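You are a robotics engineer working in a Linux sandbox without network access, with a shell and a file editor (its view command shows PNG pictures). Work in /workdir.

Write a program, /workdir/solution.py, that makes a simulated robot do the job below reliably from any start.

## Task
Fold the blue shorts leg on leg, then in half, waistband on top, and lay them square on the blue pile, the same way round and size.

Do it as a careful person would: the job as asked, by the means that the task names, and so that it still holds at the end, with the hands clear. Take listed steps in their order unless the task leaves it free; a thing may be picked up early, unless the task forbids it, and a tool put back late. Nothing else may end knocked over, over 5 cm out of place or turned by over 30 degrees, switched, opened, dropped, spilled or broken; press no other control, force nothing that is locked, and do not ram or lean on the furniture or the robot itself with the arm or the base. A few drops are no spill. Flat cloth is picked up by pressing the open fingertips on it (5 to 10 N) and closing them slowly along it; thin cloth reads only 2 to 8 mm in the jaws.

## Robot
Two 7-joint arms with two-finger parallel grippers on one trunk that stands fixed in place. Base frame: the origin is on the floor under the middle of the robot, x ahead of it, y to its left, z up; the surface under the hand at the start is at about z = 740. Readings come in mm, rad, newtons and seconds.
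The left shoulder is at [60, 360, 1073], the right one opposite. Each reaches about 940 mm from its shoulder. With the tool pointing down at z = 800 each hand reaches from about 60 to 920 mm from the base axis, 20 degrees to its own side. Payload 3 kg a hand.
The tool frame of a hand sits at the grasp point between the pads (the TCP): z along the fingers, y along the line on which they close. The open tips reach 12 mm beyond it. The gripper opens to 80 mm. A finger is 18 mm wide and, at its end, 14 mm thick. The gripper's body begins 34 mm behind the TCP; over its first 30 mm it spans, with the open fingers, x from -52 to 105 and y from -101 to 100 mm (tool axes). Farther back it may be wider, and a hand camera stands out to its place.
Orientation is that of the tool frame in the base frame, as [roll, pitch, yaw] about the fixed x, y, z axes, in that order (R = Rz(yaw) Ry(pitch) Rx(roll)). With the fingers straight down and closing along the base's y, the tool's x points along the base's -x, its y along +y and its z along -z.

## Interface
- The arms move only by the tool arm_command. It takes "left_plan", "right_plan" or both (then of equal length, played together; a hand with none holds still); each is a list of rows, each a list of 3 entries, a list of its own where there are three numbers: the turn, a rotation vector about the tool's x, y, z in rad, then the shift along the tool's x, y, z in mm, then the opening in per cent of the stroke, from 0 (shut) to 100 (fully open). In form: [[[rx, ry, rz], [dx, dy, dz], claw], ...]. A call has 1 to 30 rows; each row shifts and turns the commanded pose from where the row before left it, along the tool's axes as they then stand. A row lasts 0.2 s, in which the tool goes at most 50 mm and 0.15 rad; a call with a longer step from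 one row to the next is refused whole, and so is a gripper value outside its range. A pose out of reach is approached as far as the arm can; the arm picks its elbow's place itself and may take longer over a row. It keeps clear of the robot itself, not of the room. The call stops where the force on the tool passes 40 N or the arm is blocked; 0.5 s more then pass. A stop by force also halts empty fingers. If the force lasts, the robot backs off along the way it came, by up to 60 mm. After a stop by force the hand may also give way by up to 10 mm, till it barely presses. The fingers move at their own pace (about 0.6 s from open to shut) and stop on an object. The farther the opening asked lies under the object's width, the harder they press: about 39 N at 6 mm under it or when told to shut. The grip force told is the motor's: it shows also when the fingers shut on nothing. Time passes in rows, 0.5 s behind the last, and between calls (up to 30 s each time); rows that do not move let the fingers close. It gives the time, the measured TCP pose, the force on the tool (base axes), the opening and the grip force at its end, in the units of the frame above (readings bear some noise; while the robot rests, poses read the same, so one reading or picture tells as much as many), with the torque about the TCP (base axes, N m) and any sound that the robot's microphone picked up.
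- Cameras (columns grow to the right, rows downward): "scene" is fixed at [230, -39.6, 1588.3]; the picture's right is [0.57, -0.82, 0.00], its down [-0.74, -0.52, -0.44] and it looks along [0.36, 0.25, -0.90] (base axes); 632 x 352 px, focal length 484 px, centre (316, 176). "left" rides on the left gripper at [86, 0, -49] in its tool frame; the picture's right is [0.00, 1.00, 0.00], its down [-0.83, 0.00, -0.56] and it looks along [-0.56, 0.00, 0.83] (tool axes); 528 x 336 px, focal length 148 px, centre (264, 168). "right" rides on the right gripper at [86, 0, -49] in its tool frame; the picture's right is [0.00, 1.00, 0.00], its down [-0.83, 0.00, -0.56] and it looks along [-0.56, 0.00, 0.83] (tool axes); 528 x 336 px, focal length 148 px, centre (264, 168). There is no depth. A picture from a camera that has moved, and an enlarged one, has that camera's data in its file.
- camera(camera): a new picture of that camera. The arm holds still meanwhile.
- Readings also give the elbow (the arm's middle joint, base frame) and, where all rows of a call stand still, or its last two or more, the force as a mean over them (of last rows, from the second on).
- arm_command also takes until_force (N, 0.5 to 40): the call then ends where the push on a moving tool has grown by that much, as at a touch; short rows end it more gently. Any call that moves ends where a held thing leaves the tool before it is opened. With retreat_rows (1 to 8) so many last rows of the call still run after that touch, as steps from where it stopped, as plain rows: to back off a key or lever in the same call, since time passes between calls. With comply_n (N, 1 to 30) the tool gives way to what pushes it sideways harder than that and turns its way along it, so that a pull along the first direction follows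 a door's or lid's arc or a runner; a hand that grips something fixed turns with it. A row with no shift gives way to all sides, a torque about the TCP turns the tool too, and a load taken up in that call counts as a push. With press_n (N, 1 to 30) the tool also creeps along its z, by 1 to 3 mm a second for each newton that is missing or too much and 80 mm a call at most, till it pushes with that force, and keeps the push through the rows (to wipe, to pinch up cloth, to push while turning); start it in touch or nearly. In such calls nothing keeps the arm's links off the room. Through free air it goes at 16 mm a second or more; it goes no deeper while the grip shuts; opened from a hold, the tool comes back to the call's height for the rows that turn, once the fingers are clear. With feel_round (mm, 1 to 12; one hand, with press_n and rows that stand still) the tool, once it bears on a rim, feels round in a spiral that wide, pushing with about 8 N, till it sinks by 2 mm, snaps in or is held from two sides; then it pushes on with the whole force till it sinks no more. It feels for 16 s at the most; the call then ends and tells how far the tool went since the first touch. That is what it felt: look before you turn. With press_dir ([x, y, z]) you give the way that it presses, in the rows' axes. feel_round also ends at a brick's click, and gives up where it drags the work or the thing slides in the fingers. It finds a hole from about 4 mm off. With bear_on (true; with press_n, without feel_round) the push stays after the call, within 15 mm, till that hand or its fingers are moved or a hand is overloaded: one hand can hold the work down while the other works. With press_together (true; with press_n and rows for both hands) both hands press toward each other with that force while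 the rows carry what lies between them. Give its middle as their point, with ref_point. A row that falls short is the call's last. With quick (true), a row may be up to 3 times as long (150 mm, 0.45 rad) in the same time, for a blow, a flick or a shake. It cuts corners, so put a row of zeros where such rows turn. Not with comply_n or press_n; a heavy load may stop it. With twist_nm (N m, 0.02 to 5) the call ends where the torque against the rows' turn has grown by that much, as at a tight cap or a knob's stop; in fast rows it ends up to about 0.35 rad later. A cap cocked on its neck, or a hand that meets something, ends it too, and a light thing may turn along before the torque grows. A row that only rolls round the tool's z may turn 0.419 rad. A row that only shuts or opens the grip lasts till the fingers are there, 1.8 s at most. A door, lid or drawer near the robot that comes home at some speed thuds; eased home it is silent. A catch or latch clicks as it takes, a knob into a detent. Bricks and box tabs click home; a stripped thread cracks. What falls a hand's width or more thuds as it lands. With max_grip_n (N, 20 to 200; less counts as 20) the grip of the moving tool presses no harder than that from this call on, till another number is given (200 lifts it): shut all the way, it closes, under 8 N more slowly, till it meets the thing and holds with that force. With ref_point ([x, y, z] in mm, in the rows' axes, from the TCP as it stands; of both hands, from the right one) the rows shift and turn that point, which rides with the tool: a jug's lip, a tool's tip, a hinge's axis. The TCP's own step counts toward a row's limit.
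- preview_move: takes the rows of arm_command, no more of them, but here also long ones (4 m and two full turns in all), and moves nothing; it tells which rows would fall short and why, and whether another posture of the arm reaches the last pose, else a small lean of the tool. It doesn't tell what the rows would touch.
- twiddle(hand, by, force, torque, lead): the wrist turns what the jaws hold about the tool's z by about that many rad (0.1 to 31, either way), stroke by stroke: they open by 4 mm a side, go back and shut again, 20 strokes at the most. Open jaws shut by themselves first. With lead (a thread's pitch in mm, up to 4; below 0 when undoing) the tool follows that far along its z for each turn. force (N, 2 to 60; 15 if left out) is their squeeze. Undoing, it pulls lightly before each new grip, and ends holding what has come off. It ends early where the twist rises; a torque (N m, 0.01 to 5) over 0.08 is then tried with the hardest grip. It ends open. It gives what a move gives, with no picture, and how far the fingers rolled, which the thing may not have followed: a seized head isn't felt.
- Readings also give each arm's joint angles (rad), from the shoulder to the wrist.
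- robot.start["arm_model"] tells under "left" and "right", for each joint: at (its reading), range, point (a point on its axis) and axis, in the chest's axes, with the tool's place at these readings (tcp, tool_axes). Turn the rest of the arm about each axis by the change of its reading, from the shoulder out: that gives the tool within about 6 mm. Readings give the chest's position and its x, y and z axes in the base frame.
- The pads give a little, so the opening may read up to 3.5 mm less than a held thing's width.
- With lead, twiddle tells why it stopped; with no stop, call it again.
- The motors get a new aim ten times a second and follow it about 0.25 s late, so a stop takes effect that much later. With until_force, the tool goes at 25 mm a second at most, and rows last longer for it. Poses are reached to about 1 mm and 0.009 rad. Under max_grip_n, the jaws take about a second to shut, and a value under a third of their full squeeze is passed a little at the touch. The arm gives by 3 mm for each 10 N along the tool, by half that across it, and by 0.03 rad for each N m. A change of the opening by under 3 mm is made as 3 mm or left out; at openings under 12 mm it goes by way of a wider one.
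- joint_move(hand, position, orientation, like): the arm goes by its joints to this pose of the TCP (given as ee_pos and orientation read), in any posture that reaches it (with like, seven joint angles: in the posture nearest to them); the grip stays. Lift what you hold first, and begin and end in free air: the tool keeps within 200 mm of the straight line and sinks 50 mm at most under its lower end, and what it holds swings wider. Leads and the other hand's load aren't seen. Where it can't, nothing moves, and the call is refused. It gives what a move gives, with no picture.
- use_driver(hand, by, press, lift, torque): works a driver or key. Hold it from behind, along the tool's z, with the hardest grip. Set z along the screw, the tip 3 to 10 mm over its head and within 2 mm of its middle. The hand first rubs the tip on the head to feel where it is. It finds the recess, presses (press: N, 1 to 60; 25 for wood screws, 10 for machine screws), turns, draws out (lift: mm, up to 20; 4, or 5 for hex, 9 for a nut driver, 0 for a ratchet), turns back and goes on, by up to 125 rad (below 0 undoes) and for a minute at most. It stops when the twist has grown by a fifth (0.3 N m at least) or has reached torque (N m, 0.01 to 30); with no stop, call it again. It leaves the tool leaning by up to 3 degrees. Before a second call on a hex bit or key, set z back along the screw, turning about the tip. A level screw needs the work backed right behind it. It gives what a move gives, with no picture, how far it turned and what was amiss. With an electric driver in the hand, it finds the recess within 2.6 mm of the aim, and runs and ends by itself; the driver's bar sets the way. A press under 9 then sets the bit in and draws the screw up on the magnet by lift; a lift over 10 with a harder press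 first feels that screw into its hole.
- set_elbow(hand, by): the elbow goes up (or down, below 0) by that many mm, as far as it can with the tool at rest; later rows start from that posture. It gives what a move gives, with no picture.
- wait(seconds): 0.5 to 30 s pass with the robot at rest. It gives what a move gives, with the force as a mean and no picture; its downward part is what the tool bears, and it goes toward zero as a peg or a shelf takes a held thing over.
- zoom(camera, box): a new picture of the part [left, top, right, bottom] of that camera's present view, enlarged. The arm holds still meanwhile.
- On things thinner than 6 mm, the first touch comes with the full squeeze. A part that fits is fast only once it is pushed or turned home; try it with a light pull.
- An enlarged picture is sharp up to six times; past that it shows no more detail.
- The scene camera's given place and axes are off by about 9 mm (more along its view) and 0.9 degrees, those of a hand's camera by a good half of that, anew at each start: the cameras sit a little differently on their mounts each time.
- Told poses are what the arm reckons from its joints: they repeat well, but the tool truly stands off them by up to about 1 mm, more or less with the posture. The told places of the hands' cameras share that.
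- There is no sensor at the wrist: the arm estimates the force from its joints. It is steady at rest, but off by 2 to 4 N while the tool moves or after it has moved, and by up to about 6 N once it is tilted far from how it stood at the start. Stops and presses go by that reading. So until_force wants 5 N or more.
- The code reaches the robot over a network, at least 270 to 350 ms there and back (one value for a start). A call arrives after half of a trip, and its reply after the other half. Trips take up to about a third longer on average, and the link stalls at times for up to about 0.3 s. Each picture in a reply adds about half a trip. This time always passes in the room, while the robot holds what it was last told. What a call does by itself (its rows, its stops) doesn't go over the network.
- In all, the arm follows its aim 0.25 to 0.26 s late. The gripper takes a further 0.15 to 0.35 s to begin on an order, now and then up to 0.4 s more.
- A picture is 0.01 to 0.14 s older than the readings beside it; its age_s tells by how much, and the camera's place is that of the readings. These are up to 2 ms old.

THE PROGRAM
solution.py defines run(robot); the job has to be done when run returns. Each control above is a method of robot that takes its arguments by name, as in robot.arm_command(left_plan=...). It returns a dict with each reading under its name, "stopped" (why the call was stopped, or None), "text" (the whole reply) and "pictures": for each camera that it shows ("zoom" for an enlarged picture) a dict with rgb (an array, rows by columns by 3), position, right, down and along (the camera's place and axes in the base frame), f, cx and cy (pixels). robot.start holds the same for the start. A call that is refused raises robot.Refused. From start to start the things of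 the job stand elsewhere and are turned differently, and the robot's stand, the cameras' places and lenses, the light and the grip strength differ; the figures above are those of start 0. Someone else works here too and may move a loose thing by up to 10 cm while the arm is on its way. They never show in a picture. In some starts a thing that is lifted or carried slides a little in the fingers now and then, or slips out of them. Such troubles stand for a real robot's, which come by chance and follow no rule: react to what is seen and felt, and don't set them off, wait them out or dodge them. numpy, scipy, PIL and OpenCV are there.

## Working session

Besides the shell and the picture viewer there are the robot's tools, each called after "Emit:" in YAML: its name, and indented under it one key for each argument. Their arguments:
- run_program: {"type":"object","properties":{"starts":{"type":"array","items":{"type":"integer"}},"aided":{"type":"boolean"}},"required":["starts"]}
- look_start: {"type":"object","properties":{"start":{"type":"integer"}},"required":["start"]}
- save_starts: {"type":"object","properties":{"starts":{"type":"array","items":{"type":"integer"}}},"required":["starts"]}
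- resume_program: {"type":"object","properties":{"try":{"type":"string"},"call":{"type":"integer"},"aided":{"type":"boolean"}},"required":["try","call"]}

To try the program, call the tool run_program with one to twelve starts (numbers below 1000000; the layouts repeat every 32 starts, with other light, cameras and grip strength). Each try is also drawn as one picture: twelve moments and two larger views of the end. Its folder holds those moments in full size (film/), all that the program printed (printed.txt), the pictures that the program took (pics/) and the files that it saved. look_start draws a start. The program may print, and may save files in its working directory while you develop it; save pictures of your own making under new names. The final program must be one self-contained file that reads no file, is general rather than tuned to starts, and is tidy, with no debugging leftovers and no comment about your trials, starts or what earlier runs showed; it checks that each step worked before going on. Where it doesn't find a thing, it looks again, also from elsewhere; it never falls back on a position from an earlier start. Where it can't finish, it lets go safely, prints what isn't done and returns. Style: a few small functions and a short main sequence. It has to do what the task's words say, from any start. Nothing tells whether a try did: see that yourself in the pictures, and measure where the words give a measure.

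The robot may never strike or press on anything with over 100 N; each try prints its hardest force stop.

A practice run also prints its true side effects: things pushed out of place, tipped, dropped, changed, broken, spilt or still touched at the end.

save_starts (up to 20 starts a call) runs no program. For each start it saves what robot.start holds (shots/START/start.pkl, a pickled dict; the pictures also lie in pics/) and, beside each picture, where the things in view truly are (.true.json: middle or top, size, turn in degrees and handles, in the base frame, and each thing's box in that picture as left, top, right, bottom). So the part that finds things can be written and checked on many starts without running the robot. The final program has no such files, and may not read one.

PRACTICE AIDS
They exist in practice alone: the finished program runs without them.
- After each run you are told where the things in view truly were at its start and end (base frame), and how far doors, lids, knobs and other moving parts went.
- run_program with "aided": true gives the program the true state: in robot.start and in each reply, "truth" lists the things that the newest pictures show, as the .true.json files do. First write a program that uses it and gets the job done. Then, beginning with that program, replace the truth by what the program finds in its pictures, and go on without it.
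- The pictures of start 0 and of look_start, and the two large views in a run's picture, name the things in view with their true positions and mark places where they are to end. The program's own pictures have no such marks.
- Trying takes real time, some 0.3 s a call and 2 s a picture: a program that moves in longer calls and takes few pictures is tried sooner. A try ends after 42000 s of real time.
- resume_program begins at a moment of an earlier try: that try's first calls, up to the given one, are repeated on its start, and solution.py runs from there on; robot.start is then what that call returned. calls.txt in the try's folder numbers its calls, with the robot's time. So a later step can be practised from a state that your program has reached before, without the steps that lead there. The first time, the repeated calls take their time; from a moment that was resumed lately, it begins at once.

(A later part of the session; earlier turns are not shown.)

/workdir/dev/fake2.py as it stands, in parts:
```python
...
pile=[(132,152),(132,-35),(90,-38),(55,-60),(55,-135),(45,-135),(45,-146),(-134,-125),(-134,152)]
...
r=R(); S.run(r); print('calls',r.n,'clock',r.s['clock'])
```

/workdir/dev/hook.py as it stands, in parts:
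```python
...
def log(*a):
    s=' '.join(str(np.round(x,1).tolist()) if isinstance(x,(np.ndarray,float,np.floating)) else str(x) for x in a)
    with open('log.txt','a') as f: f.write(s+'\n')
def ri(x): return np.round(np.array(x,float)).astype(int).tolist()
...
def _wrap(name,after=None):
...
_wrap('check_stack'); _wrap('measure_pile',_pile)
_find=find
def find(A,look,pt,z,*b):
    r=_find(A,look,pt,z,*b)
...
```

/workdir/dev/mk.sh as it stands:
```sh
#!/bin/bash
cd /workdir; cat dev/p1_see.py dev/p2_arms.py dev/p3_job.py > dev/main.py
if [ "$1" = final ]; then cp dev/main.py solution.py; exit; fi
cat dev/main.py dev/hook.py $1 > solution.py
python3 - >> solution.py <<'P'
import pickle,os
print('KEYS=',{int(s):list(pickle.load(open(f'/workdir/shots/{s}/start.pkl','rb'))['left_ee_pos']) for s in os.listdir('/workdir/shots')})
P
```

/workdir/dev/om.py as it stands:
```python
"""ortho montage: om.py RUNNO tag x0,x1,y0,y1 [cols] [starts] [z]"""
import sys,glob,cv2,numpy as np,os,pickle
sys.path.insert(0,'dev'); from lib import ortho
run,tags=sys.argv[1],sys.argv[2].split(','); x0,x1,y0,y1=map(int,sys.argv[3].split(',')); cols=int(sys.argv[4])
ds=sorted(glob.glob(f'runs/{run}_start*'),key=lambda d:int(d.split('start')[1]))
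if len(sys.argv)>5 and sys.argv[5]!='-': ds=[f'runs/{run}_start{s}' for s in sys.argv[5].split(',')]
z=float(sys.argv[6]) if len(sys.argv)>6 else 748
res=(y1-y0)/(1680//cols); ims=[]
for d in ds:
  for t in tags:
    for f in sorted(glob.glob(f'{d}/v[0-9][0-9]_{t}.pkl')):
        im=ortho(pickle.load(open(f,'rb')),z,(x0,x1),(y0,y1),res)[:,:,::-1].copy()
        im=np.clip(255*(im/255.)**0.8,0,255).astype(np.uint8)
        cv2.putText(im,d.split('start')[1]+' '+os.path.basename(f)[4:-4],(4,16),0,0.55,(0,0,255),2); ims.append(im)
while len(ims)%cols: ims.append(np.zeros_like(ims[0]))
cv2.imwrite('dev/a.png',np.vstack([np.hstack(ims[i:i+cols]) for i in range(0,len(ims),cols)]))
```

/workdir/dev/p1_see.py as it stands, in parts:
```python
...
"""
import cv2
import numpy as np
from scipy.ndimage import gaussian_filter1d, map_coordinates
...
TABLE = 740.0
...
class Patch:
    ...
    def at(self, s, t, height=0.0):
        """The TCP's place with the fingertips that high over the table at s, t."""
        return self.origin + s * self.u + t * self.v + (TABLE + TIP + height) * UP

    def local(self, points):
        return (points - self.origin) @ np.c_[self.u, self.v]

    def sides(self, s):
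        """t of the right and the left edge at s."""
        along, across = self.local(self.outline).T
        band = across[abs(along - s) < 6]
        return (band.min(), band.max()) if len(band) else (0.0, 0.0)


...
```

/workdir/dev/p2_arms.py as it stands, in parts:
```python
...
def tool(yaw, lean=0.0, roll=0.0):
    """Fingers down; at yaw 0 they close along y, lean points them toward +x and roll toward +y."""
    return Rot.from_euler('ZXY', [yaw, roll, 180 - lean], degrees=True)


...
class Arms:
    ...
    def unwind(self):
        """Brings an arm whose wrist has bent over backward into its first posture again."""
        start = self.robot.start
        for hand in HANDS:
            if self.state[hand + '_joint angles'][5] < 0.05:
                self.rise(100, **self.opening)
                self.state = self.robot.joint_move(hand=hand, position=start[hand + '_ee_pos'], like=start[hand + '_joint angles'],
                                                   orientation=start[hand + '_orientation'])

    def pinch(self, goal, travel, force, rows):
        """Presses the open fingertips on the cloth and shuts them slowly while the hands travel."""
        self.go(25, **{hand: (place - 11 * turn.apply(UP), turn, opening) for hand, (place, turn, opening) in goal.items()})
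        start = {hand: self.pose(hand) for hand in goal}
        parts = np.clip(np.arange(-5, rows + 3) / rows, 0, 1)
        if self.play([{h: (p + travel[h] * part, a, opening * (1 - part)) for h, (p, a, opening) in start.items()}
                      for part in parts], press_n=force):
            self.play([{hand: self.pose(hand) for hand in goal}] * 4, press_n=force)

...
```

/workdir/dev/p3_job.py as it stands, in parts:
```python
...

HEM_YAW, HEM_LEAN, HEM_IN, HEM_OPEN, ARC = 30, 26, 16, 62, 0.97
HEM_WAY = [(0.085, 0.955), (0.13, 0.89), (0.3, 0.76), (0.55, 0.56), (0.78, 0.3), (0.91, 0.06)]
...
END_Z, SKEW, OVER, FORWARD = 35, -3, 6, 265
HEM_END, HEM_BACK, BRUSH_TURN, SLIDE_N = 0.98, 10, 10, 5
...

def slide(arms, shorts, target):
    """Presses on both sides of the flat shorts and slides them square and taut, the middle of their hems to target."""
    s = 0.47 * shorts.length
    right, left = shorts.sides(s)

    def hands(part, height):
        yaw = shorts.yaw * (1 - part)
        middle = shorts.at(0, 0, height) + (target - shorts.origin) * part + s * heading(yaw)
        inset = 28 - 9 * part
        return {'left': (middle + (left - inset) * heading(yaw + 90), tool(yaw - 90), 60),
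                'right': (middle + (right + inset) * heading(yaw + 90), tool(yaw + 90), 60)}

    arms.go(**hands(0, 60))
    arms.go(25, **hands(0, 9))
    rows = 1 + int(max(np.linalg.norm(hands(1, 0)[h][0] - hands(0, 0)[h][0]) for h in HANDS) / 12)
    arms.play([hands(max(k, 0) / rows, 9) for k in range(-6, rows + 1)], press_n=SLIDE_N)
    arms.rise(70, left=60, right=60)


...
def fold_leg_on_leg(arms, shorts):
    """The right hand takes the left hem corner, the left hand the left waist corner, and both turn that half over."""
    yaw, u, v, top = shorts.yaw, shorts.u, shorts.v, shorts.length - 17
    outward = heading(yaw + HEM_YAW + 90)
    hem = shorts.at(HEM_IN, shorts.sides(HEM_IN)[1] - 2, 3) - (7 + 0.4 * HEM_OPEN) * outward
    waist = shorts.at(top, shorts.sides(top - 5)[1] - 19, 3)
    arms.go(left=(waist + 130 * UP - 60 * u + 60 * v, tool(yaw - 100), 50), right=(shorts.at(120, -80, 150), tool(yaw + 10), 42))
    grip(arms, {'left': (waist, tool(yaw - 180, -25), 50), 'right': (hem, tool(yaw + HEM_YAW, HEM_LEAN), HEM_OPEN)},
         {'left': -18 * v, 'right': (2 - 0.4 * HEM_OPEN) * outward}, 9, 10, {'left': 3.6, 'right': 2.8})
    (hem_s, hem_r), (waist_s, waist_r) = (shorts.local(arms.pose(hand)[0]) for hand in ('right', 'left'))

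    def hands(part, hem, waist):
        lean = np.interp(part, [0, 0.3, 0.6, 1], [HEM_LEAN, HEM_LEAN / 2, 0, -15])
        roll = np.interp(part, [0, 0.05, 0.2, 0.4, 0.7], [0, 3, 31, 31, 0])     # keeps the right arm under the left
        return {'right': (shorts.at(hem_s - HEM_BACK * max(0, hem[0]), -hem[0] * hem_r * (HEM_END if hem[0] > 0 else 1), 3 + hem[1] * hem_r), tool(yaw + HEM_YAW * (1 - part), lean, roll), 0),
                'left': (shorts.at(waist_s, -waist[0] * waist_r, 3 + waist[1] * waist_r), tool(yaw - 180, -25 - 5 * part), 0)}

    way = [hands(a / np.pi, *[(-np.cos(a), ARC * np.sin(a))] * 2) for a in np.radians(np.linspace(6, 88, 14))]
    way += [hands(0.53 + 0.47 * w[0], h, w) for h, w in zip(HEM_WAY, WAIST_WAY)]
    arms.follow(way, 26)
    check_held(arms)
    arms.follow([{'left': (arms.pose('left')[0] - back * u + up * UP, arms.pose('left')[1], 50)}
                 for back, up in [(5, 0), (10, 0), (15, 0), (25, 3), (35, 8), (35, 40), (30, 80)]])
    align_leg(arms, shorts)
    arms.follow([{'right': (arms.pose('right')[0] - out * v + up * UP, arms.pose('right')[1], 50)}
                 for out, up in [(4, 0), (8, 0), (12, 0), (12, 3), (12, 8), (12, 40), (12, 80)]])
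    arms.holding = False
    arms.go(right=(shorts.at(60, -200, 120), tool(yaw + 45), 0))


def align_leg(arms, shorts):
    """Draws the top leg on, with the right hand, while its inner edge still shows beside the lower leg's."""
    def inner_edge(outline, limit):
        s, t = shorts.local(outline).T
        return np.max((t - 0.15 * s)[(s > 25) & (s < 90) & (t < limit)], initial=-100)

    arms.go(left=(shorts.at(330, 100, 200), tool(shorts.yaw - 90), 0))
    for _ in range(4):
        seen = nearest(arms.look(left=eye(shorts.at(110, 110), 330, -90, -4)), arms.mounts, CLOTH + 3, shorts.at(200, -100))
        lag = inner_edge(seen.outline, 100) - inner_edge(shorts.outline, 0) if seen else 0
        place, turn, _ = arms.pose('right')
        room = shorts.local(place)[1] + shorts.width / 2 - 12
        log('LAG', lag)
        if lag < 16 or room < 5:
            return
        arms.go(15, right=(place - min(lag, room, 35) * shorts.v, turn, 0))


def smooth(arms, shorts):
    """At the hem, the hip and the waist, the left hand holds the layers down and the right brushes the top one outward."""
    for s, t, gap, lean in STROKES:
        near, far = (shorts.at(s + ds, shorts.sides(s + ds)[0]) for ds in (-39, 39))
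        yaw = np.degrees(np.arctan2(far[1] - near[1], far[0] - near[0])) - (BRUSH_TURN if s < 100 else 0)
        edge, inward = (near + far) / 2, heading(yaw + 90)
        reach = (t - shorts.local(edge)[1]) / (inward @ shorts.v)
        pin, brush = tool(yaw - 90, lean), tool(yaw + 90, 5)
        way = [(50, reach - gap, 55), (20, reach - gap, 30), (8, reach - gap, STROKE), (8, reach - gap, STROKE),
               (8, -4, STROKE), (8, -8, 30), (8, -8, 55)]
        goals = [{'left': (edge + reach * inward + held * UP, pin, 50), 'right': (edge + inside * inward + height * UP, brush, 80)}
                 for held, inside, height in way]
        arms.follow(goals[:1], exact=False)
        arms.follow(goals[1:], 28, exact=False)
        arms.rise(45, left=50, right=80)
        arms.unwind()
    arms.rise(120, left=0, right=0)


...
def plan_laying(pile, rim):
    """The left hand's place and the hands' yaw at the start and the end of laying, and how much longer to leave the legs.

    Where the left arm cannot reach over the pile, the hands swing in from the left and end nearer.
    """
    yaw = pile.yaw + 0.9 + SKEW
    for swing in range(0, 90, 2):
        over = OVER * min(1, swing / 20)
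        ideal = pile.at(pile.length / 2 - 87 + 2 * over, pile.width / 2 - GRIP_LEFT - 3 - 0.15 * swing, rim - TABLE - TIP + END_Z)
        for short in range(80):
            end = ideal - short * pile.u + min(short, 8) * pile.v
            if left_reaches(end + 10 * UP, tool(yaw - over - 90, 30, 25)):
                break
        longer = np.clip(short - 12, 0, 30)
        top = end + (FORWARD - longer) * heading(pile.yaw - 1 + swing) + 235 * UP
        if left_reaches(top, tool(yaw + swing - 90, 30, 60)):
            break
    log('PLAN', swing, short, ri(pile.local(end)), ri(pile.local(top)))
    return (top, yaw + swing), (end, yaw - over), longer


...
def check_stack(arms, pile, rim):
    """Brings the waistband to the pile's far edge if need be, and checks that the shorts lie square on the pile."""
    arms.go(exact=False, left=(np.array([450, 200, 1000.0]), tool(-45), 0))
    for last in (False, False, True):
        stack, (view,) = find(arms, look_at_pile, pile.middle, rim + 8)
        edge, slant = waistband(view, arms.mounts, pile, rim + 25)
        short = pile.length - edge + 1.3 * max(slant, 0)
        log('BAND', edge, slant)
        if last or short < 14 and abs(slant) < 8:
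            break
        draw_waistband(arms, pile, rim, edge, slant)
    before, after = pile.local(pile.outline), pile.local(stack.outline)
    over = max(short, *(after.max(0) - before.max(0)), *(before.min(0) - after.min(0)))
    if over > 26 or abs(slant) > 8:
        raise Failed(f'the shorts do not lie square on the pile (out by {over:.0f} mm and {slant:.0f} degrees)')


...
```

Emit:
run_program:
  starts: [1,4,5,7,8,11,12,18,23,24,27,17]
  aided: true

```text
start 1: the program ran to its end; ended at 151 s after 67 calls; force stops 0; side effects: none; picture: runs/023_start1/film.png
truly, at the start (base frame, mm): blue shorts middle [581.0, 129.0, 743.0], its own corners (two of the hem, then the upper outer ends) [[345.0, 448.0, 746.0], [341.0, -186.0, 746.0], [821.0, -71.0, 747.0], [823.0, 322.0, 751.0]], the middle of its top edge [823.0, 128.0, 742.0], 100% lying open; folded blue shorts middle [628.0, -415.0, 764.0], turned -90.0 degrees; folded blue shorts middle [619.0, -416.0, 748.0], turned -93.0 degrees
truly, at the end (base frame, mm): blue shorts middle [622.0, -403.0, 781.0], its own corners (two of the hem, then the upper outer ends) [[668.0, -579.0, 762.0], [681.0, -589.0, 772.0], [771.0, -448.0, 773.0], [767.0, -472.0, 787.0]], the middle of its top edge [775.0, -281.0, 796.0], 32% lying open; folded blue shorts middle [628.0, -415.0, 764.0], turned -90.0 degrees; folded blue shorts middle [619.0, -416.0, 748.0], turned -93.0 degrees
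The shorts are folded and lie on the pile.

start 4: the program ran to its end; ended at 149 s after 67 calls; force stops 0; side effects: none; picture: runs/023_start4/film.png
truly, at the start (base frame, mm): blue shorts middle [578.0, 70.0, 743.0], its own corners (two of the hem, then the upper outer ends) [[340.0, 387.0, 746.0], [340.0, -247.0, 746.0], [820.0, -128.0, 747.0], [819.0, 265.0, 751.0]], the middle of its top edge [820.0, 70.0, 742.0], 100% lying open; folded blue shorts middle [509.0, -457.0, 764.0], turned -77.0 degrees; folded blue shorts middle [503.0, -452.0, 748.0], turned -80.0 degrees
truly, at the end (base frame, mm): blue shorts middle [506.0, -445.0, 781.0], its own corners (two of the hem, then the upper outer ends) [[596.0, -603.0, 758.0], [612.0, -614.0, 767.0], [665.0, -456.0, 771.0], [654.0, -458.0, 801.0]], the middle of its top edge [615.0, -278.0, 793.0], 31% lying open; folded blue shorts middle [509.0, -457.0, 764.0], turned -77.0 degrees; folded blue shorts middle [503.0, -452.0, 748.0], turned -80.0 degrees
The shorts are folded and lie on the pile.

start 5: the program ran to its end; ended at 154 s after 68 calls; force stops 0; side effects: none; picture: runs/023_start5/film.png
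truly, at the start (base frame, mm): blue shorts middle [578.0, 70.0, 743.0], its own corners (two of the hem, then the upper outer ends) [[340.0, 387.0, 746.0], [340.0, -247.0, 746.0], [820.0, -128.0, 747.0], [819.0, 265.0, 751.0]], the middle of its top edge [820.0, 70.0, 742.0], 100% lying open; folded blue shorts middle [552.0, -482.0, 764.0], turned -85.0 degrees; folded blue shorts middle [545.0, -481.0, 748.0], turned -87.0 degrees
truly, at the end (base frame, mm): blue shorts middle [542.0, -466.0, 782.0], its own corners (two of the hem, then the upper outer ends) [[617.0, -641.0, 765.0], [625.0, -641.0, 779.0], [694.0, -487.0, 773.0], [690.0, -518.0, 786.0]], the middle of its top edge [676.0, -326.0, 794.0], 31% lying open; folded blue shorts middle [552.0, -482.0, 764.0], turned -85.0 degrees; folded blue shorts middle [545.0, -481.0, 748.0], turned -87.0 degrees
The shorts are folded and lie on the pile.

start 7: the program ran to its end; ended at 148 s after 67 calls; force stops 0; side effects: none; picture: runs/023_start7/film.png
truly, at the start (base frame, mm): blue shorts middle [578.0, 70.0, 743.0], its own corners (two of the hem, then the upper outer ends) [[340.0, 387.0, 746.0], [340.0, -247.0, 746.0], [820.0, -128.0, 747.0], [819.0, 265.0, 751.0]], the middle of its top edge [820.0, 70.0, 742.0], 100% lying open; folded blue shorts middle [625.0, -482.0, 764.0], turned -77.0 degrees; folded blue shorts middle [619.0, -476.0, 748.0], turned -79.0 degrees
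truly, at the end (base frame, mm): blue shorts middle [614.0, -469.0, 782.0], its own corners (two of the hem, then the upper outer ends) [[717.0, -630.0, 762.0], [723.0, -634.0, 776.0], [765.0, -464.0, 773.0], [769.0, -498.0, 790.0]], the middle of its top edge [726.0, -311.0, 792.0], 31% lying open; folded blue shorts middle [625.0, -482.0, 764.0], turned -77.0 degrees; folded blue shorts middle [619.0, -476.0, 748.0], turned -79.0 degrees
The shorts are folded and lie on the pile.

start 8: the program ran to its end; ended at 146 s after 66 calls; force stops 0; side effects: none; picture: runs/023_start8/film.png
truly, at the start (base frame, mm): blue shorts middle [532.0, 130.0, 743.0], its own corners (two of the hem, then the upper outer ends) [[268.0, 425.0, 746.0], [323.0, -207.0, 746.0], [790.0, -47.0, 747.0], [755.0, 345.0, 751.0]], the middle of its top edge [773.0, 151.0, 742.0], 100% lying open; folded blue shorts middle [461.0, -464.0, 764.0], turned -87.0 degrees; folded blue shorts middle [453.0, -465.0, 748.0], turned -90.0 degrees
truly, at the end (base frame, mm): blue shorts middle [451.0, -450.0, 781.0], its own corners (two of the hem, then the upper outer ends) [[513.0, -631.0, 766.0], [539.0, -625.0, 771.0], [597.0, -489.0, 773.0], [599.0, -500.0, 790.0]], the middle of its top edge [589.0, -308.0, 791.0], 31% lying open; folded blue shorts middle [461.0, -464.0, 764.0], turned -87.0 degrees; folded blue shorts middle [453.0, -465.0, 748.0], turned -90.0 degrees
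The shorts are folded and lie on the pile.

start 11: the program ran to its end; ended at 156 s after 70 calls; force stops 0; side effects: none; picture: runs/023_start11/film.png
truly, at the start (base frame, mm): blue shorts middle [578.0, 70.0, 743.0], its own corners (two of the hem, then the upper outer ends) [[340.0, 387.0, 746.0], [340.0, -247.0, 746.0], [820.0, -128.0, 747.0], [819.0, 265.0, 751.0]], the middle of its top edge [820.0, 70.0, 742.0], 100% lying open; folded blue shorts middle [509.0, -479.0, 764.0], turned -94.0 degrees; folded blue shorts middle [501.0, -475.0, 748.0], turned -97.0 degrees
truly, at the end (base frame, mm): blue shorts middle [504.0, -463.0, 782.0], its own corners (two of the hem, then the upper outer ends) [[551.0, -636.0, 773.0], [554.0, -642.0, 780.0], [651.0, -522.0, 772.0], [644.0, -549.0, 791.0]], the middle of its top edge [670.0, -358.0, 793.0], 31% lying open; folded blue shorts middle [509.0, -479.0, 764.0], turned -94.0 degrees; folded blue shorts middle [501.0, -475.0, 748.0], turned -97.0 degrees
The shorts are folded and lie on the pile.

start 12: the program ran to its end; ended at 180 s after 74 calls; force stops 0; side effects: none; picture: runs/023_start12/film.png
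truly, at the start (base frame, mm): blue shorts middle [569.0, 109.0, 743.0], its own corners (two of the hem, then the upper outer ends) [[333.0, 428.0, 746.0], [329.0, -206.0, 746.0], [809.0, -91.0, 747.0], [811.0, 302.0, 751.0]], the middle of its top edge [811.0, 107.0, 742.0], 100% lying open; folded blue shorts middle [508.0, -492.0, 764.0], turned -98.0 degrees; folded blue shorts middle [503.0, -484.0, 748.0], turned -101.0 degrees
truly, at the end (base frame, mm): blue shorts middle [506.0, -475.0, 782.0], its own corners (two of the hem, then the upper outer ends) [[539.0, -647.0, 773.0], [542.0, -653.0, 785.0], [641.0, -568.0, 773.0], [641.0, -546.0, 798.0]], the middle of its top edge [671.0, -381.0, 783.0], 30% lying open; folded blue shorts middle [508.0, -492.0, 764.0], turned -98.0 degrees; folded blue shorts middle [503.0, -484.0, 748.0], turned -101.0 degrees
The shorts are folded and lie on the pile.

start 18: the program ran to its end; ended at 150 s after 67 calls; force stops 0; side effects: none; picture: runs/023_start18/film.png
truly, at the start (base frame, mm): blue shorts middle [578.0, 70.0, 743.0], its own corners (two of the hem, then the upper outer ends) [[340.0, 387.0, 746.0], [340.0, -247.0, 746.0], [820.0, -128.0, 747.0], [819.0, 265.0, 751.0]], the middle of its top edge [820.0, 70.0, 742.0], 100% lying open; folded blue shorts middle [524.0, -467.0, 764.0], turned -71.0 degrees; folded blue shorts middle [512.0, -458.0, 748.0], turned -74.0 degrees
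truly, at the end (base frame, mm): blue shorts middle [510.0, -454.0, 782.0], its own corners (two of the hem, then the upper outer ends) [[610.0, -592.0, 773.0], [636.0, -596.0, 790.0], [670.0, -444.0, 773.0], [665.0, -467.0, 790.0]], the middle of its top edge [610.0, -284.0, 796.0], 32% lying open; folded blue shorts middle [524.0, -467.0, 764.0], turned -71.0 degrees; folded blue shorts middle [512.0, -458.0, 748.0], turned -74.0 degrees
The shorts are folded and lie on the pile.

start 23: the program ran to its end; ended at 152 s after 68 calls; force stops 0; side effects: none; picture: runs/023_start23/film.png
truly, at the start (base frame, mm): blue shorts middle [550.0, 116.0, 743.0], its own corners (two of the hem, then the upper outer ends) [[338.0, 451.0, 746.0], [288.0, -181.0, 746.0], [775.0, -100.0, 747.0], [805.0, 291.0, 751.0]], the middle of its top edge [791.0, 97.0, 742.0], 100% lying open; folded blue shorts middle [577.0, -479.0, 764.0], turned -84.0 degrees; folded blue shorts middle [570.0, -478.0, 748.0], turned -87.0 degrees
truly, at the end (base frame, mm): blue shorts middle [572.0, -469.0, 783.0], its own corners (two of the hem, then the upper outer ends) [[642.0, -636.0, 765.0], [644.0, -655.0, 765.0], [724.0, -502.0, 772.0], [720.0, -520.0, 791.0]], the middle of its top edge [711.0, -327.0, 792.0], 31% lying open; folded blue shorts middle [577.0, -479.0, 764.0], turned -84.0 degrees; folded blue shorts middle [570.0, -478.0, 748.0], turned -87.0 degrees
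Not done: the shorts do not lie square on the pile (out by 33 mm and -2 degrees)

start 24: the program ran to its end; ended at 156 s after 71 calls; force stops 0; side effects: none; picture: runs/023_start24/film.png
truly, at the start (base frame, mm): blue shorts middle [578.0, 70.0, 743.0], its own corners (two of the hem, then the upper outer ends) [[340.0, 387.0, 746.0], [340.0, -247.0, 746.0], [820.0, -128.0, 747.0], [819.0, 265.0, 751.0]], the middle of its top edge [820.0, 70.0, 742.0], 100% lying open; folded blue shorts middle [525.0, -444.0, 764.0], turned -100.0 degrees; folded blue shorts middle [521.0, -435.0, 748.0], turned -102.0 degrees
truly, at the end (base frame, mm): blue shorts middle [518.0, -431.0, 782.0], its own corners (two of the hem, then the upper outer ends) [[539.0, -612.0, 761.0], [545.0, -625.0, 769.0], [648.0, -507.0, 773.0], [647.0, -524.0, 789.0]], the middle of its top edge [692.0, -336.0, 790.0], 32% lying open; folded blue shorts middle [525.0, -444.0, 764.0], turned -100.0 degrees; folded blue shorts middle [521.0, -435.0, 748.0], turned -102.0 degrees
Not done: the shorts do not lie square on the pile (out by 28 mm and -3 degrees)

start 27: the program ran to its end; ended at 146 s after 66 calls; force stops 0; side effects: none; picture: runs/023_start27/film.png
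truly, at the start (base frame, mm): blue shorts middle [578.0, 70.0, 743.0], its own corners (two of the hem, then the upper outer ends) [[340.0, 387.0, 746.0], [340.0, -247.0, 746.0], [820.0, -128.0, 747.0], [819.0, 265.0, 751.0]], the middle of its top edge [820.0, 70.0, 742.0], 100% lying open; folded blue shorts middle [527.0, -431.0, 764.0], turned -90.0 degrees; folded blue shorts middle [519.0, -432.0, 748.0], turned -93.0 degrees
truly, at the end (base frame, mm): blue shorts middle [520.0, -411.0, 782.0], its own corners (two of the hem, then the upper outer ends) [[570.0, -573.0, 773.0], [589.0, -585.0, 780.0], [672.0, -460.0, 773.0], [665.0, -479.0, 791.0]], the middle of its top edge [676.0, -289.0, 794.0], 31% lying open; folded blue shorts middle [527.0, -431.0, 764.0], turned -90.0 degrees; folded blue shorts middle [519.0, -432.0, 748.0], turned -93.0 degrees
The shorts are folded and lie on the pile.

start 17: the program ran to its end; ended at 176 s after 75 calls; force stops 0; side effects: none; picture: runs/023_start17/film.png
truly, at the start (base frame, mm): blue shorts middle [556.0, 107.0, 743.0], its own corners (two of the hem, then the upper outer ends) [[314.0, 421.0, 746.0], [323.0, -213.0, 746.0], [800.0, -88.0, 747.0], [794.0, 305.0, 751.0]], the middle of its top edge [798.0, 111.0, 742.0], 100% lying open; folded blue shorts middle [638.0, -506.0, 764.0], turned -86.0 degrees; folded blue shorts middle [631.0, -506.0, 748.0], turned -88.0 degrees
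truly, at the end (base frame, mm): blue shorts middle [617.0, -483.0, 782.0], its own corners (two of the hem, then the upper outer ends) [[687.0, -663.0, 771.0], [705.0, -647.0, 775.0], [763.0, -512.0, 774.0], [763.0, -538.0, 784.0]], the middle of its top edge [757.0, -351.0, 793.0], 31% lying open; folded blue shorts middle [638.0, -506.0, 764.0], turned -86.0 degrees; folded blue shorts middle [631.0, -506.0, 748.0], turned -88.0 degrees
The shorts are folded and lie on the pile.
```

```bash
cd /workdir; python3 dev/st.py 023 | sed 's/SLIDE_=/F/;s/BRUSH_=/T/'; for d in runs/023_start*; do echo -n "${d#*start}:$(grep -c "square {'press" $d/log.txt),$(grep SQUARE $d/log.txt | sed 's/.*yaw \(.*\) size \[.*, \([0-9]*\)\] (.*/\1,\2/') "; done; python3 dev/om.py 023 strip-r 260,860,-260,200 6; cp dev/a.png dev/b.png; python3 dev/rm.py 023 6
```

```text
1 N=3 F8 T5 | hem 4.2 4.6 n1 lag 10.3 dH [32,-22] dW [6,-3,20] W (-1.0,323) 24 0 [61,113] [305,217] 281 -2 END [[180,-167],[193,-177]] [281,-34] [282,133,796] top 812
4 N=4 F8 T10 | hem 5.8 5.1 n1 lag 4.6 dH [3,8] dW [-5,0,21] W (-2.5,320) 0 0 [47,116] [312,111] 273 1 END [[190,-165],[203,-179]] [287,-35] [275,149,793] top 806
5 N=3 F5 T5 | hem 6.7 3.6 n1 lag 8.0 dH [21,-19] dW [-2,-8,18] W (-1.0,319) 14 0 [56,114] [314,173] 271 0 END [[190,-168],[198,-168]] [278,-20] [272,142,794] top 812
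7 N=4 F8 T10 | hem 6.8 3.9 n1 lag 8.6 dH [15,-24] dW [-3,-11,18] W (-1.25,325) 22 0 [59,113] [307,208] 272 1 END [[194,-170],[199,-175]] [277,-18] [272,139,792] top 816
8 N=3 F8 T5 | hem 4.5 4.5 n1 lag 12.0 dH [21,-22] dW [7,-1,16] W (-1.0,325) 0 0 [45,113] [310,108] 267 2 END [[181,-175],[207,-170]] [270,-36] [268,145,791] top 816
11 N=4 F8 T10 | hem 4.2 4.2 n1 lag 8.3 dH [13,-11] dW [-3,-6,21] W (-1.0,314) 16 0 [56,114] [312,182] 281 -4 END [[190,-158],[193,-164]] [280,-36] [286,129,793] top 821
12 N=3 F5 T5 | hem 4.2 4.2 n1 lag 8.0 dH [19,-12] dW [-3,-8,21] W (0.75,303) 24 0 [60,113] [304,217] 293 -11 276 -2 END [[192,-152],[196,-157]] [276,-66] [301,103,792] top 813 END [[192,-152],[196,-157]] [280,-58] [279,132,783] top 812
17 N=4 F8 T10 | hem 4.0 3.6 n1 lag 4.6 dH [28,-24] dW [-1,-11,16] W (0.25,327) 36 16 [45,119] [258,269] 245 3 269 2 END [[178,-164],[197,-149]] [250,-13] [243,153,792] top 807 END [[178,-164],[197,-149]] [262,-17] [264,144,793] top 807
18 N=4 F8 T10 | hem 5.0 3.2 n1 lag 8.2 dH [8,-10] dW [-4,-9,19] W (-1.75,316) 0 0 [47,115] [312,111] 271 -2 END [[178,-151],[202,-163]] [282,-29] [275,142,796] top 809
23 N=3 F8 T5 | hem 4.3 4.3 n1 lag 6.0 dH [13,-2] dW [-1,6,22] W (-1.25,312) 20 0 [58,110] [308,196] 278 -2 END [[185,-165],[186,-184]] [278,-38] [280,138,792] top 818 SAID Not done: the shorts do not lie square on the pile (out
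24 N=4 F8 T10 | hem 5.2 4.3 n1 lag 11.1 dH [16,-12] dW [2,-7,18] W (-2.0,317) 18 0 [58,114] [311,192] 277 -3 END [[180,-168],[188,-179]] [268,-44] [280,132,790] top 81 SAID Not done: the shorts do not lie square on the pile (out
27 N=3 F5 T5 | hem 5.5 4.6 n1 lag 8.0 dH [11,-9] dW [-1,-4,22] W (-1.25,312) 2 0 [50,117] [315,121] 278 -4 END [[183,-145],[202,-156]] [283,-30] [284,141,794] top 809
1:1,0.25,632 11:1,-0.25,634 12:1,-0.25,632 17:1,0.25,630 18:1,0.0,632 23:1,-0.5,626 24:1,-0.25,632 27:1,-0.25,626 4:1,0.0,630 5:1,0.0,630 7:1,0.0,630 8:1,1.0,630 
```

View /workdir/dev/a.png

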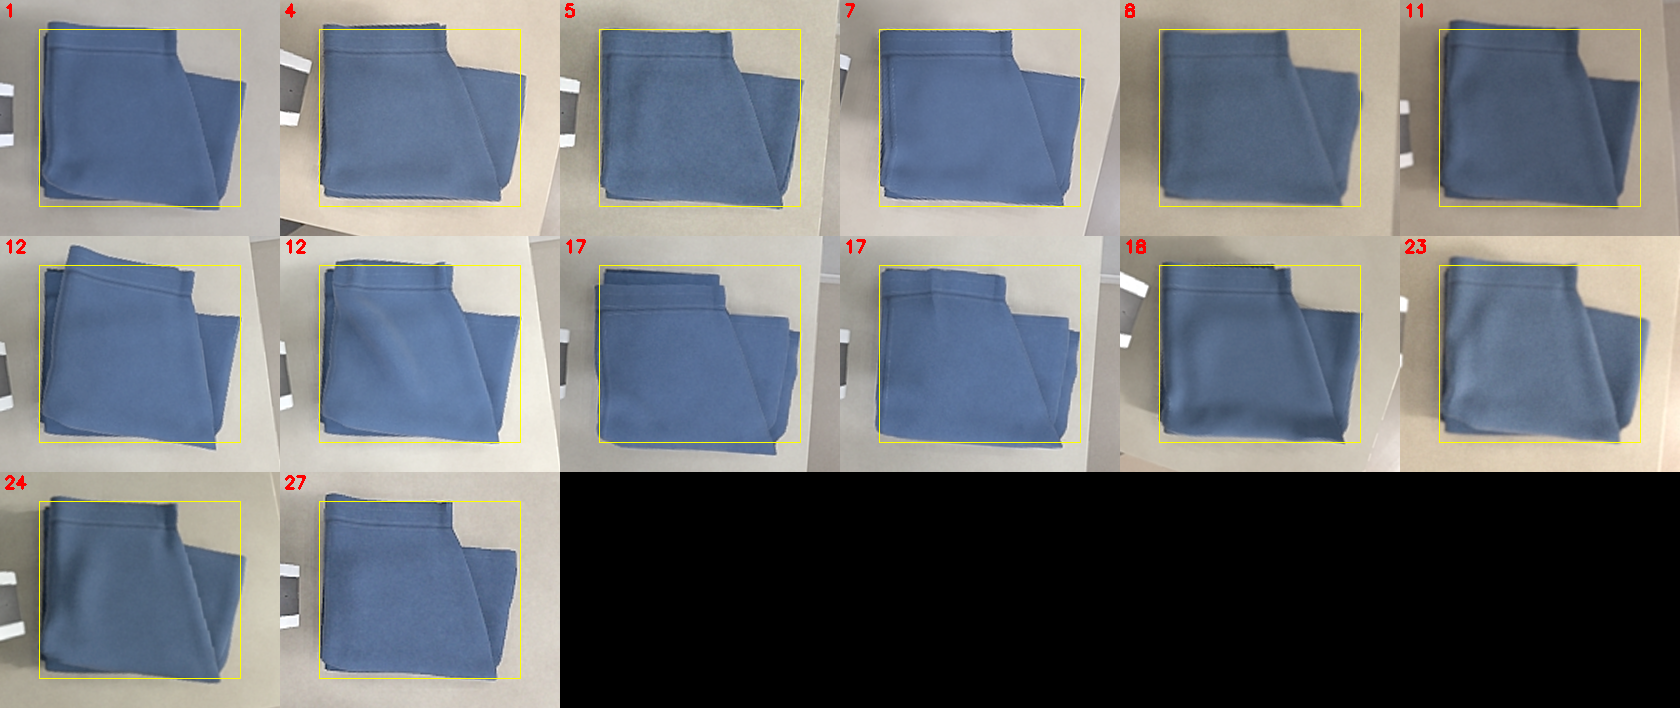

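View /workdir/dev/b.png

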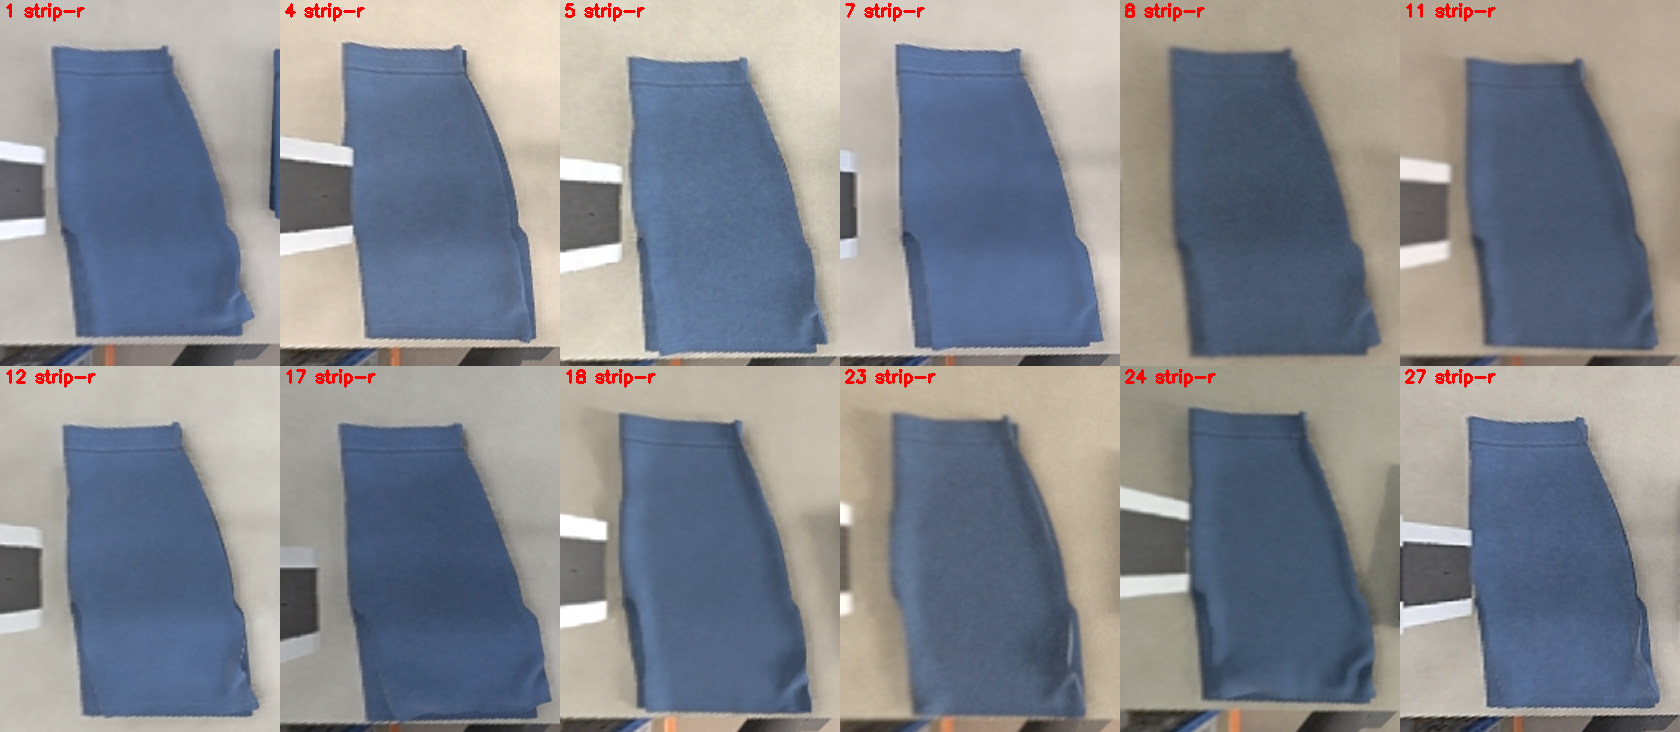

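```bash
cd /workdir; grep -c joint_move runs/023_start*/calls.txt | tr '\n' ' ' | sed 's/runs.023_start//g;s/.calls.txt//g'; grep -h STOP runs/02[23]_start*/log.txt | head; grep -h "^PILE" runs/023_start*/log.txt | awk 'NR%2==1' | cut -c1-110 | head -14
```

```text
1:1 11:1 12:1 17:0 18:0 23:2 24:2 27:1 4:0 5:2 7:0 8:1     58 carry {'press_n': 10} | [551, 60, 760] F[0, -3, 3] w16.9 | [528, -151, 757] F[0, 1, 4] w20.6 STOP stopped in row 17 (left hand): the held thing left the tool; the commanded pose is now the
    55 carry {'press_n': 10} | [515, 66, 759] F[-3, 0, 4] w17.5 | [501, -151, 758] F[0, 1, 4] w16.3 STOP stopped in row 17 (left hand): the held thing left the tool; the commanded pose is now the
    58 carry {'press_n': 10} | [506, 51, 759] F[0, 2, 2] w9.4 | [493, -164, 758] F[1, -1, 2] w10.3 STOP stopped in row 18 (left hand): the held thing left the tool; the commanded pose is now the
PILE o[491, -409] yaw -1.0 size [272, 304] rim 759.9 ([1, -3], 0.0, [628.0, -415.0, 764.0])
PILE o[375, -463] yaw -4.75 size [268, 302] rim 765.3 ([1, -5], -4.0, [509.0, -479.0, 764.0])
PILE o[374, -466] yaw -9.25 size [270, 304] rim 763.7 ([1, -4], -8.0, [508.0, -492.0, 764.0])
PILE o[375, -468] yaw -11.25 size [281, 319] rim 771.7 ([-5, 2], -8.0, [508.0, -492.0, 764.0])
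PILE o[481, -510] yaw 0.5 size [285, 320] rim 770.9 ([14, 3], 4.0, [638.0, -506.0, 764.0])
PILE o[393, -504] yaw 18.25 size [267, 301] rim 768.0 ([2, -5], 19.0, [524.0, -467.0, 764.0])
PILE o[444, -487] yaw 4.75 size [266, 296] rim 766.6 ([1, -3], 6.0, [577.0, -479.0, 764.0])
PILE o[392, -414] yaw -10.5 size [268, 304] rim 763.3 ([1, -5], -10.0, [525.0, -444.0, 764.0])
PILE o[390, -425] yaw -1.0 size [271, 304] rim 761.4 ([2, -3], 0.0, [527.0, -431.0, 764.0])
PILE o[376, -480] yaw 11.75 size [268, 302] rim 766.1 ([1, -5], 13.0, [509.0, -457.0, 764.0])
PILE o[415, -488] yaw 4.25 size [269, 302] rim 764.4 ([2, -4], 5.0, [552.0, -482.0, 764.0])
PILE o[491, -506] yaw 12.5 size [268, 303] rim 764.8 ([2, -6], 13.0, [625.0, -482.0, 764.0])
PILE o[326, -463] yaw 2.0 size [265, 295] rim 766.9 ([2, -6], 3.0, [461.0, -464.0, 764.0])
```

```bash
cd /workdir; cp dev/p3_job.py dev/old/p3_job_023.py; python3 - <<'E'
s=open('dev/p3_job.py').read()
def cut(a,b,new):
    global s
    i=s.index(a); j=s.index(b,i); s=s[:i]+new+s[j:]
def rep(a,b):
    global s
    assert s.count(a)==1,a; s=s.replace(a,b)
cut("HEM_YAW, HEM_LEAN, HEM_IN","def slide",'''HEM_YAW, HEM_LEAN = 30, 26      # the right hand's turn at the hem corner
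# Where the hem and the waist corner go once past the fold: out and up, as parts of their distance from it.
HEM_WAY = [(0.083, 0.955), (0.127, 0.89), (0.294, 0.76), (0.54, 0.56), (0.764, 0.3), (0.89, 0.06)]
WAIST_WAY = [(0.087, 0.965), (0.19, 0.915), (0.36, 0.79), (0.58, 0.58), (0.82, 0.28), (1.02, 0.08)]
# Brush strokes: s and t of the holding hand, its lean, the gap between the hands, the stroke's turn toward the hem.
STROKES = [(55, -55, 12, 148, 10), (140, -45, 12, 148, 0), (255, -25, 20, 135, 0), (415, -25, 20, 135, 0)]
SKEW = -3                       # of the second fold, which spreads the legs to the pile's width
GRIP_LEFT, GRIP_RIGHT = 32, 22  # how far inside its ends that fold is held


''')
rep("press_n=SLIDE_N","press_n=8")
rep("shorts.at(HEM_IN, shorts.sides(HEM_IN)[1] - 2, 3) - (7 + 0.4 * HEM_OPEN) * outward","shorts.at(16, shorts.sides(16)[1] - 2, 3) - 32 * outward")
rep("HEM_LEAN), HEM_OPEN)}","HEM_LEAN), 62)}")
rep("(2 - 0.4 * HEM_OPEN) * outward","-23 * outward")
rep("shorts.at(hem_s - HEM_BACK * max(0, hem[0]), -hem[0] * hem_r * (HEM_END if hem[0] > 0 else 1), 3 + hem[1] * hem_r), tool(yaw + HEM_YAW * (1 - part), lean, roll), 0),",
    "shorts.at(hem_s - 12 * max(0, hem[0]), -hem[0] * hem_r, 3 + hem[1] * hem_r),\n                          tool(yaw + HEM_YAW * (1 - part), lean, roll), 0),")
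rep("ARC * np.sin(a)","0.97 * np.sin(a)")
rep("        log('LAG', lag)\n","")
rep('"""At the hem, the hip and the waist, the left hand holds the layers down and the right brushes the top one outward."""','"""From the hem to the waist, the left hand holds the layers down and the right brushes the top one outward."""')
rep("for s, t, gap, lean in STROKES","for s, t, lean, gap, turn in STROKES")
rep("- (BRUSH_TURN if s < 100 else 0)","- turn")
cut("        way = [(50, reach","        goals = [",'''        way = [(50, reach - gap, 55), (20, reach - gap, 30), (8, reach - gap, 11), (8, reach - gap, 11),
               (8, -4, 11), (8, -8, 30), (8, -8, 55)]
''')
cut("        over = OVER *","        for short in",'''        over, aside = min(6, swing / 6), 0.4 * max(0, swing - 20)   # the free ends lag behind a swing
        ideal = pile.at(pile.length / 2 - 90 + 2 * over, pile.width / 2 - GRIP_LEFT + 4 - aside, rim - TABLE + 23)
''')
rep("(FORWARD - longer)","(265 - longer)")
rep("    log('PLAN', swing, short, ri(pile.local(end)), ri(pile.local(top)))\n","")
rep("        log('BAND', edge, slant)\n","")
open('dev/p3_job.py','w').write(s)

s=open('dev/p2_arms.py').read()
cut("                self.state = self.robot.joint_move","    def pinch",'''                with suppress(self.robot.Refused):
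                    self.state = self.robot.joint_move(hand=hand, position=start[hand + '_ee_pos'],
                                                       orientation=start[hand + '_orientation'], like=start[hand + '_joint angles'])

''')
open('dev/p2_arms.py','w').write(s)
s=open('dev/p1_see.py').read()
rep("import cv2\n","from contextlib import suppress\n\nimport cv2\n")
open('dev/p1_see.py','w').write(s)
s=open('dev/hook.py').read()
rep("_find=find\n","""_wrap('plan_laying',lambda r,P,rim:log('PLAN',round(r[0][1]-P.yaw+2),r[2],ri(P.local(r[1][0])),ri(P.local(r[0][0]))))
_wrap('waistband',lambda r,*a:log('BAND',*r))
_find=find
""")
open('dev/hook.py','w').write(s)
E
echo > dev/v0.py; dev/mk.sh dev/v0.py; for s in 3 6; do IK=1 timeout 250 python3 dev/fake2.py $s 2>&1 | tail -3 | cut -c1-200; grep -E "PLAN|ERROR" /tmp/fk/log.txt | cut -c1-150; done; dev/mk.sh final; python3 -m pyflakes solution.py 2>&1 | head; grep -n "log(\|ri(" solution.py; wc solution.py; awk 'length>140' solution.py | wc -l; ls runs/023_start1/pics | tail -4
```

```text
The shorts are folded and lie on the pile.
calls 49 clock 134.2
PLAN 64 15 [27, 110] [140, 333]
The shorts are folded and lie on the pile.
calls 49 clock 132.2
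PLAN 0 0 [42, 120] [307, 115]
python3.13: No module named pyflakes
169:        colour = np.log(np.dstack([sample(view.rgb[..., c], pixels) for c in range(3)]) + 10)
182:    shade = np.log(sample(view.rgb.sum(2), view.pixels(grid, mounts)) + 10)
  595  4159 31091 solution.py
0
070_right.json
070_right.png
087_right.json
087_right.png
```

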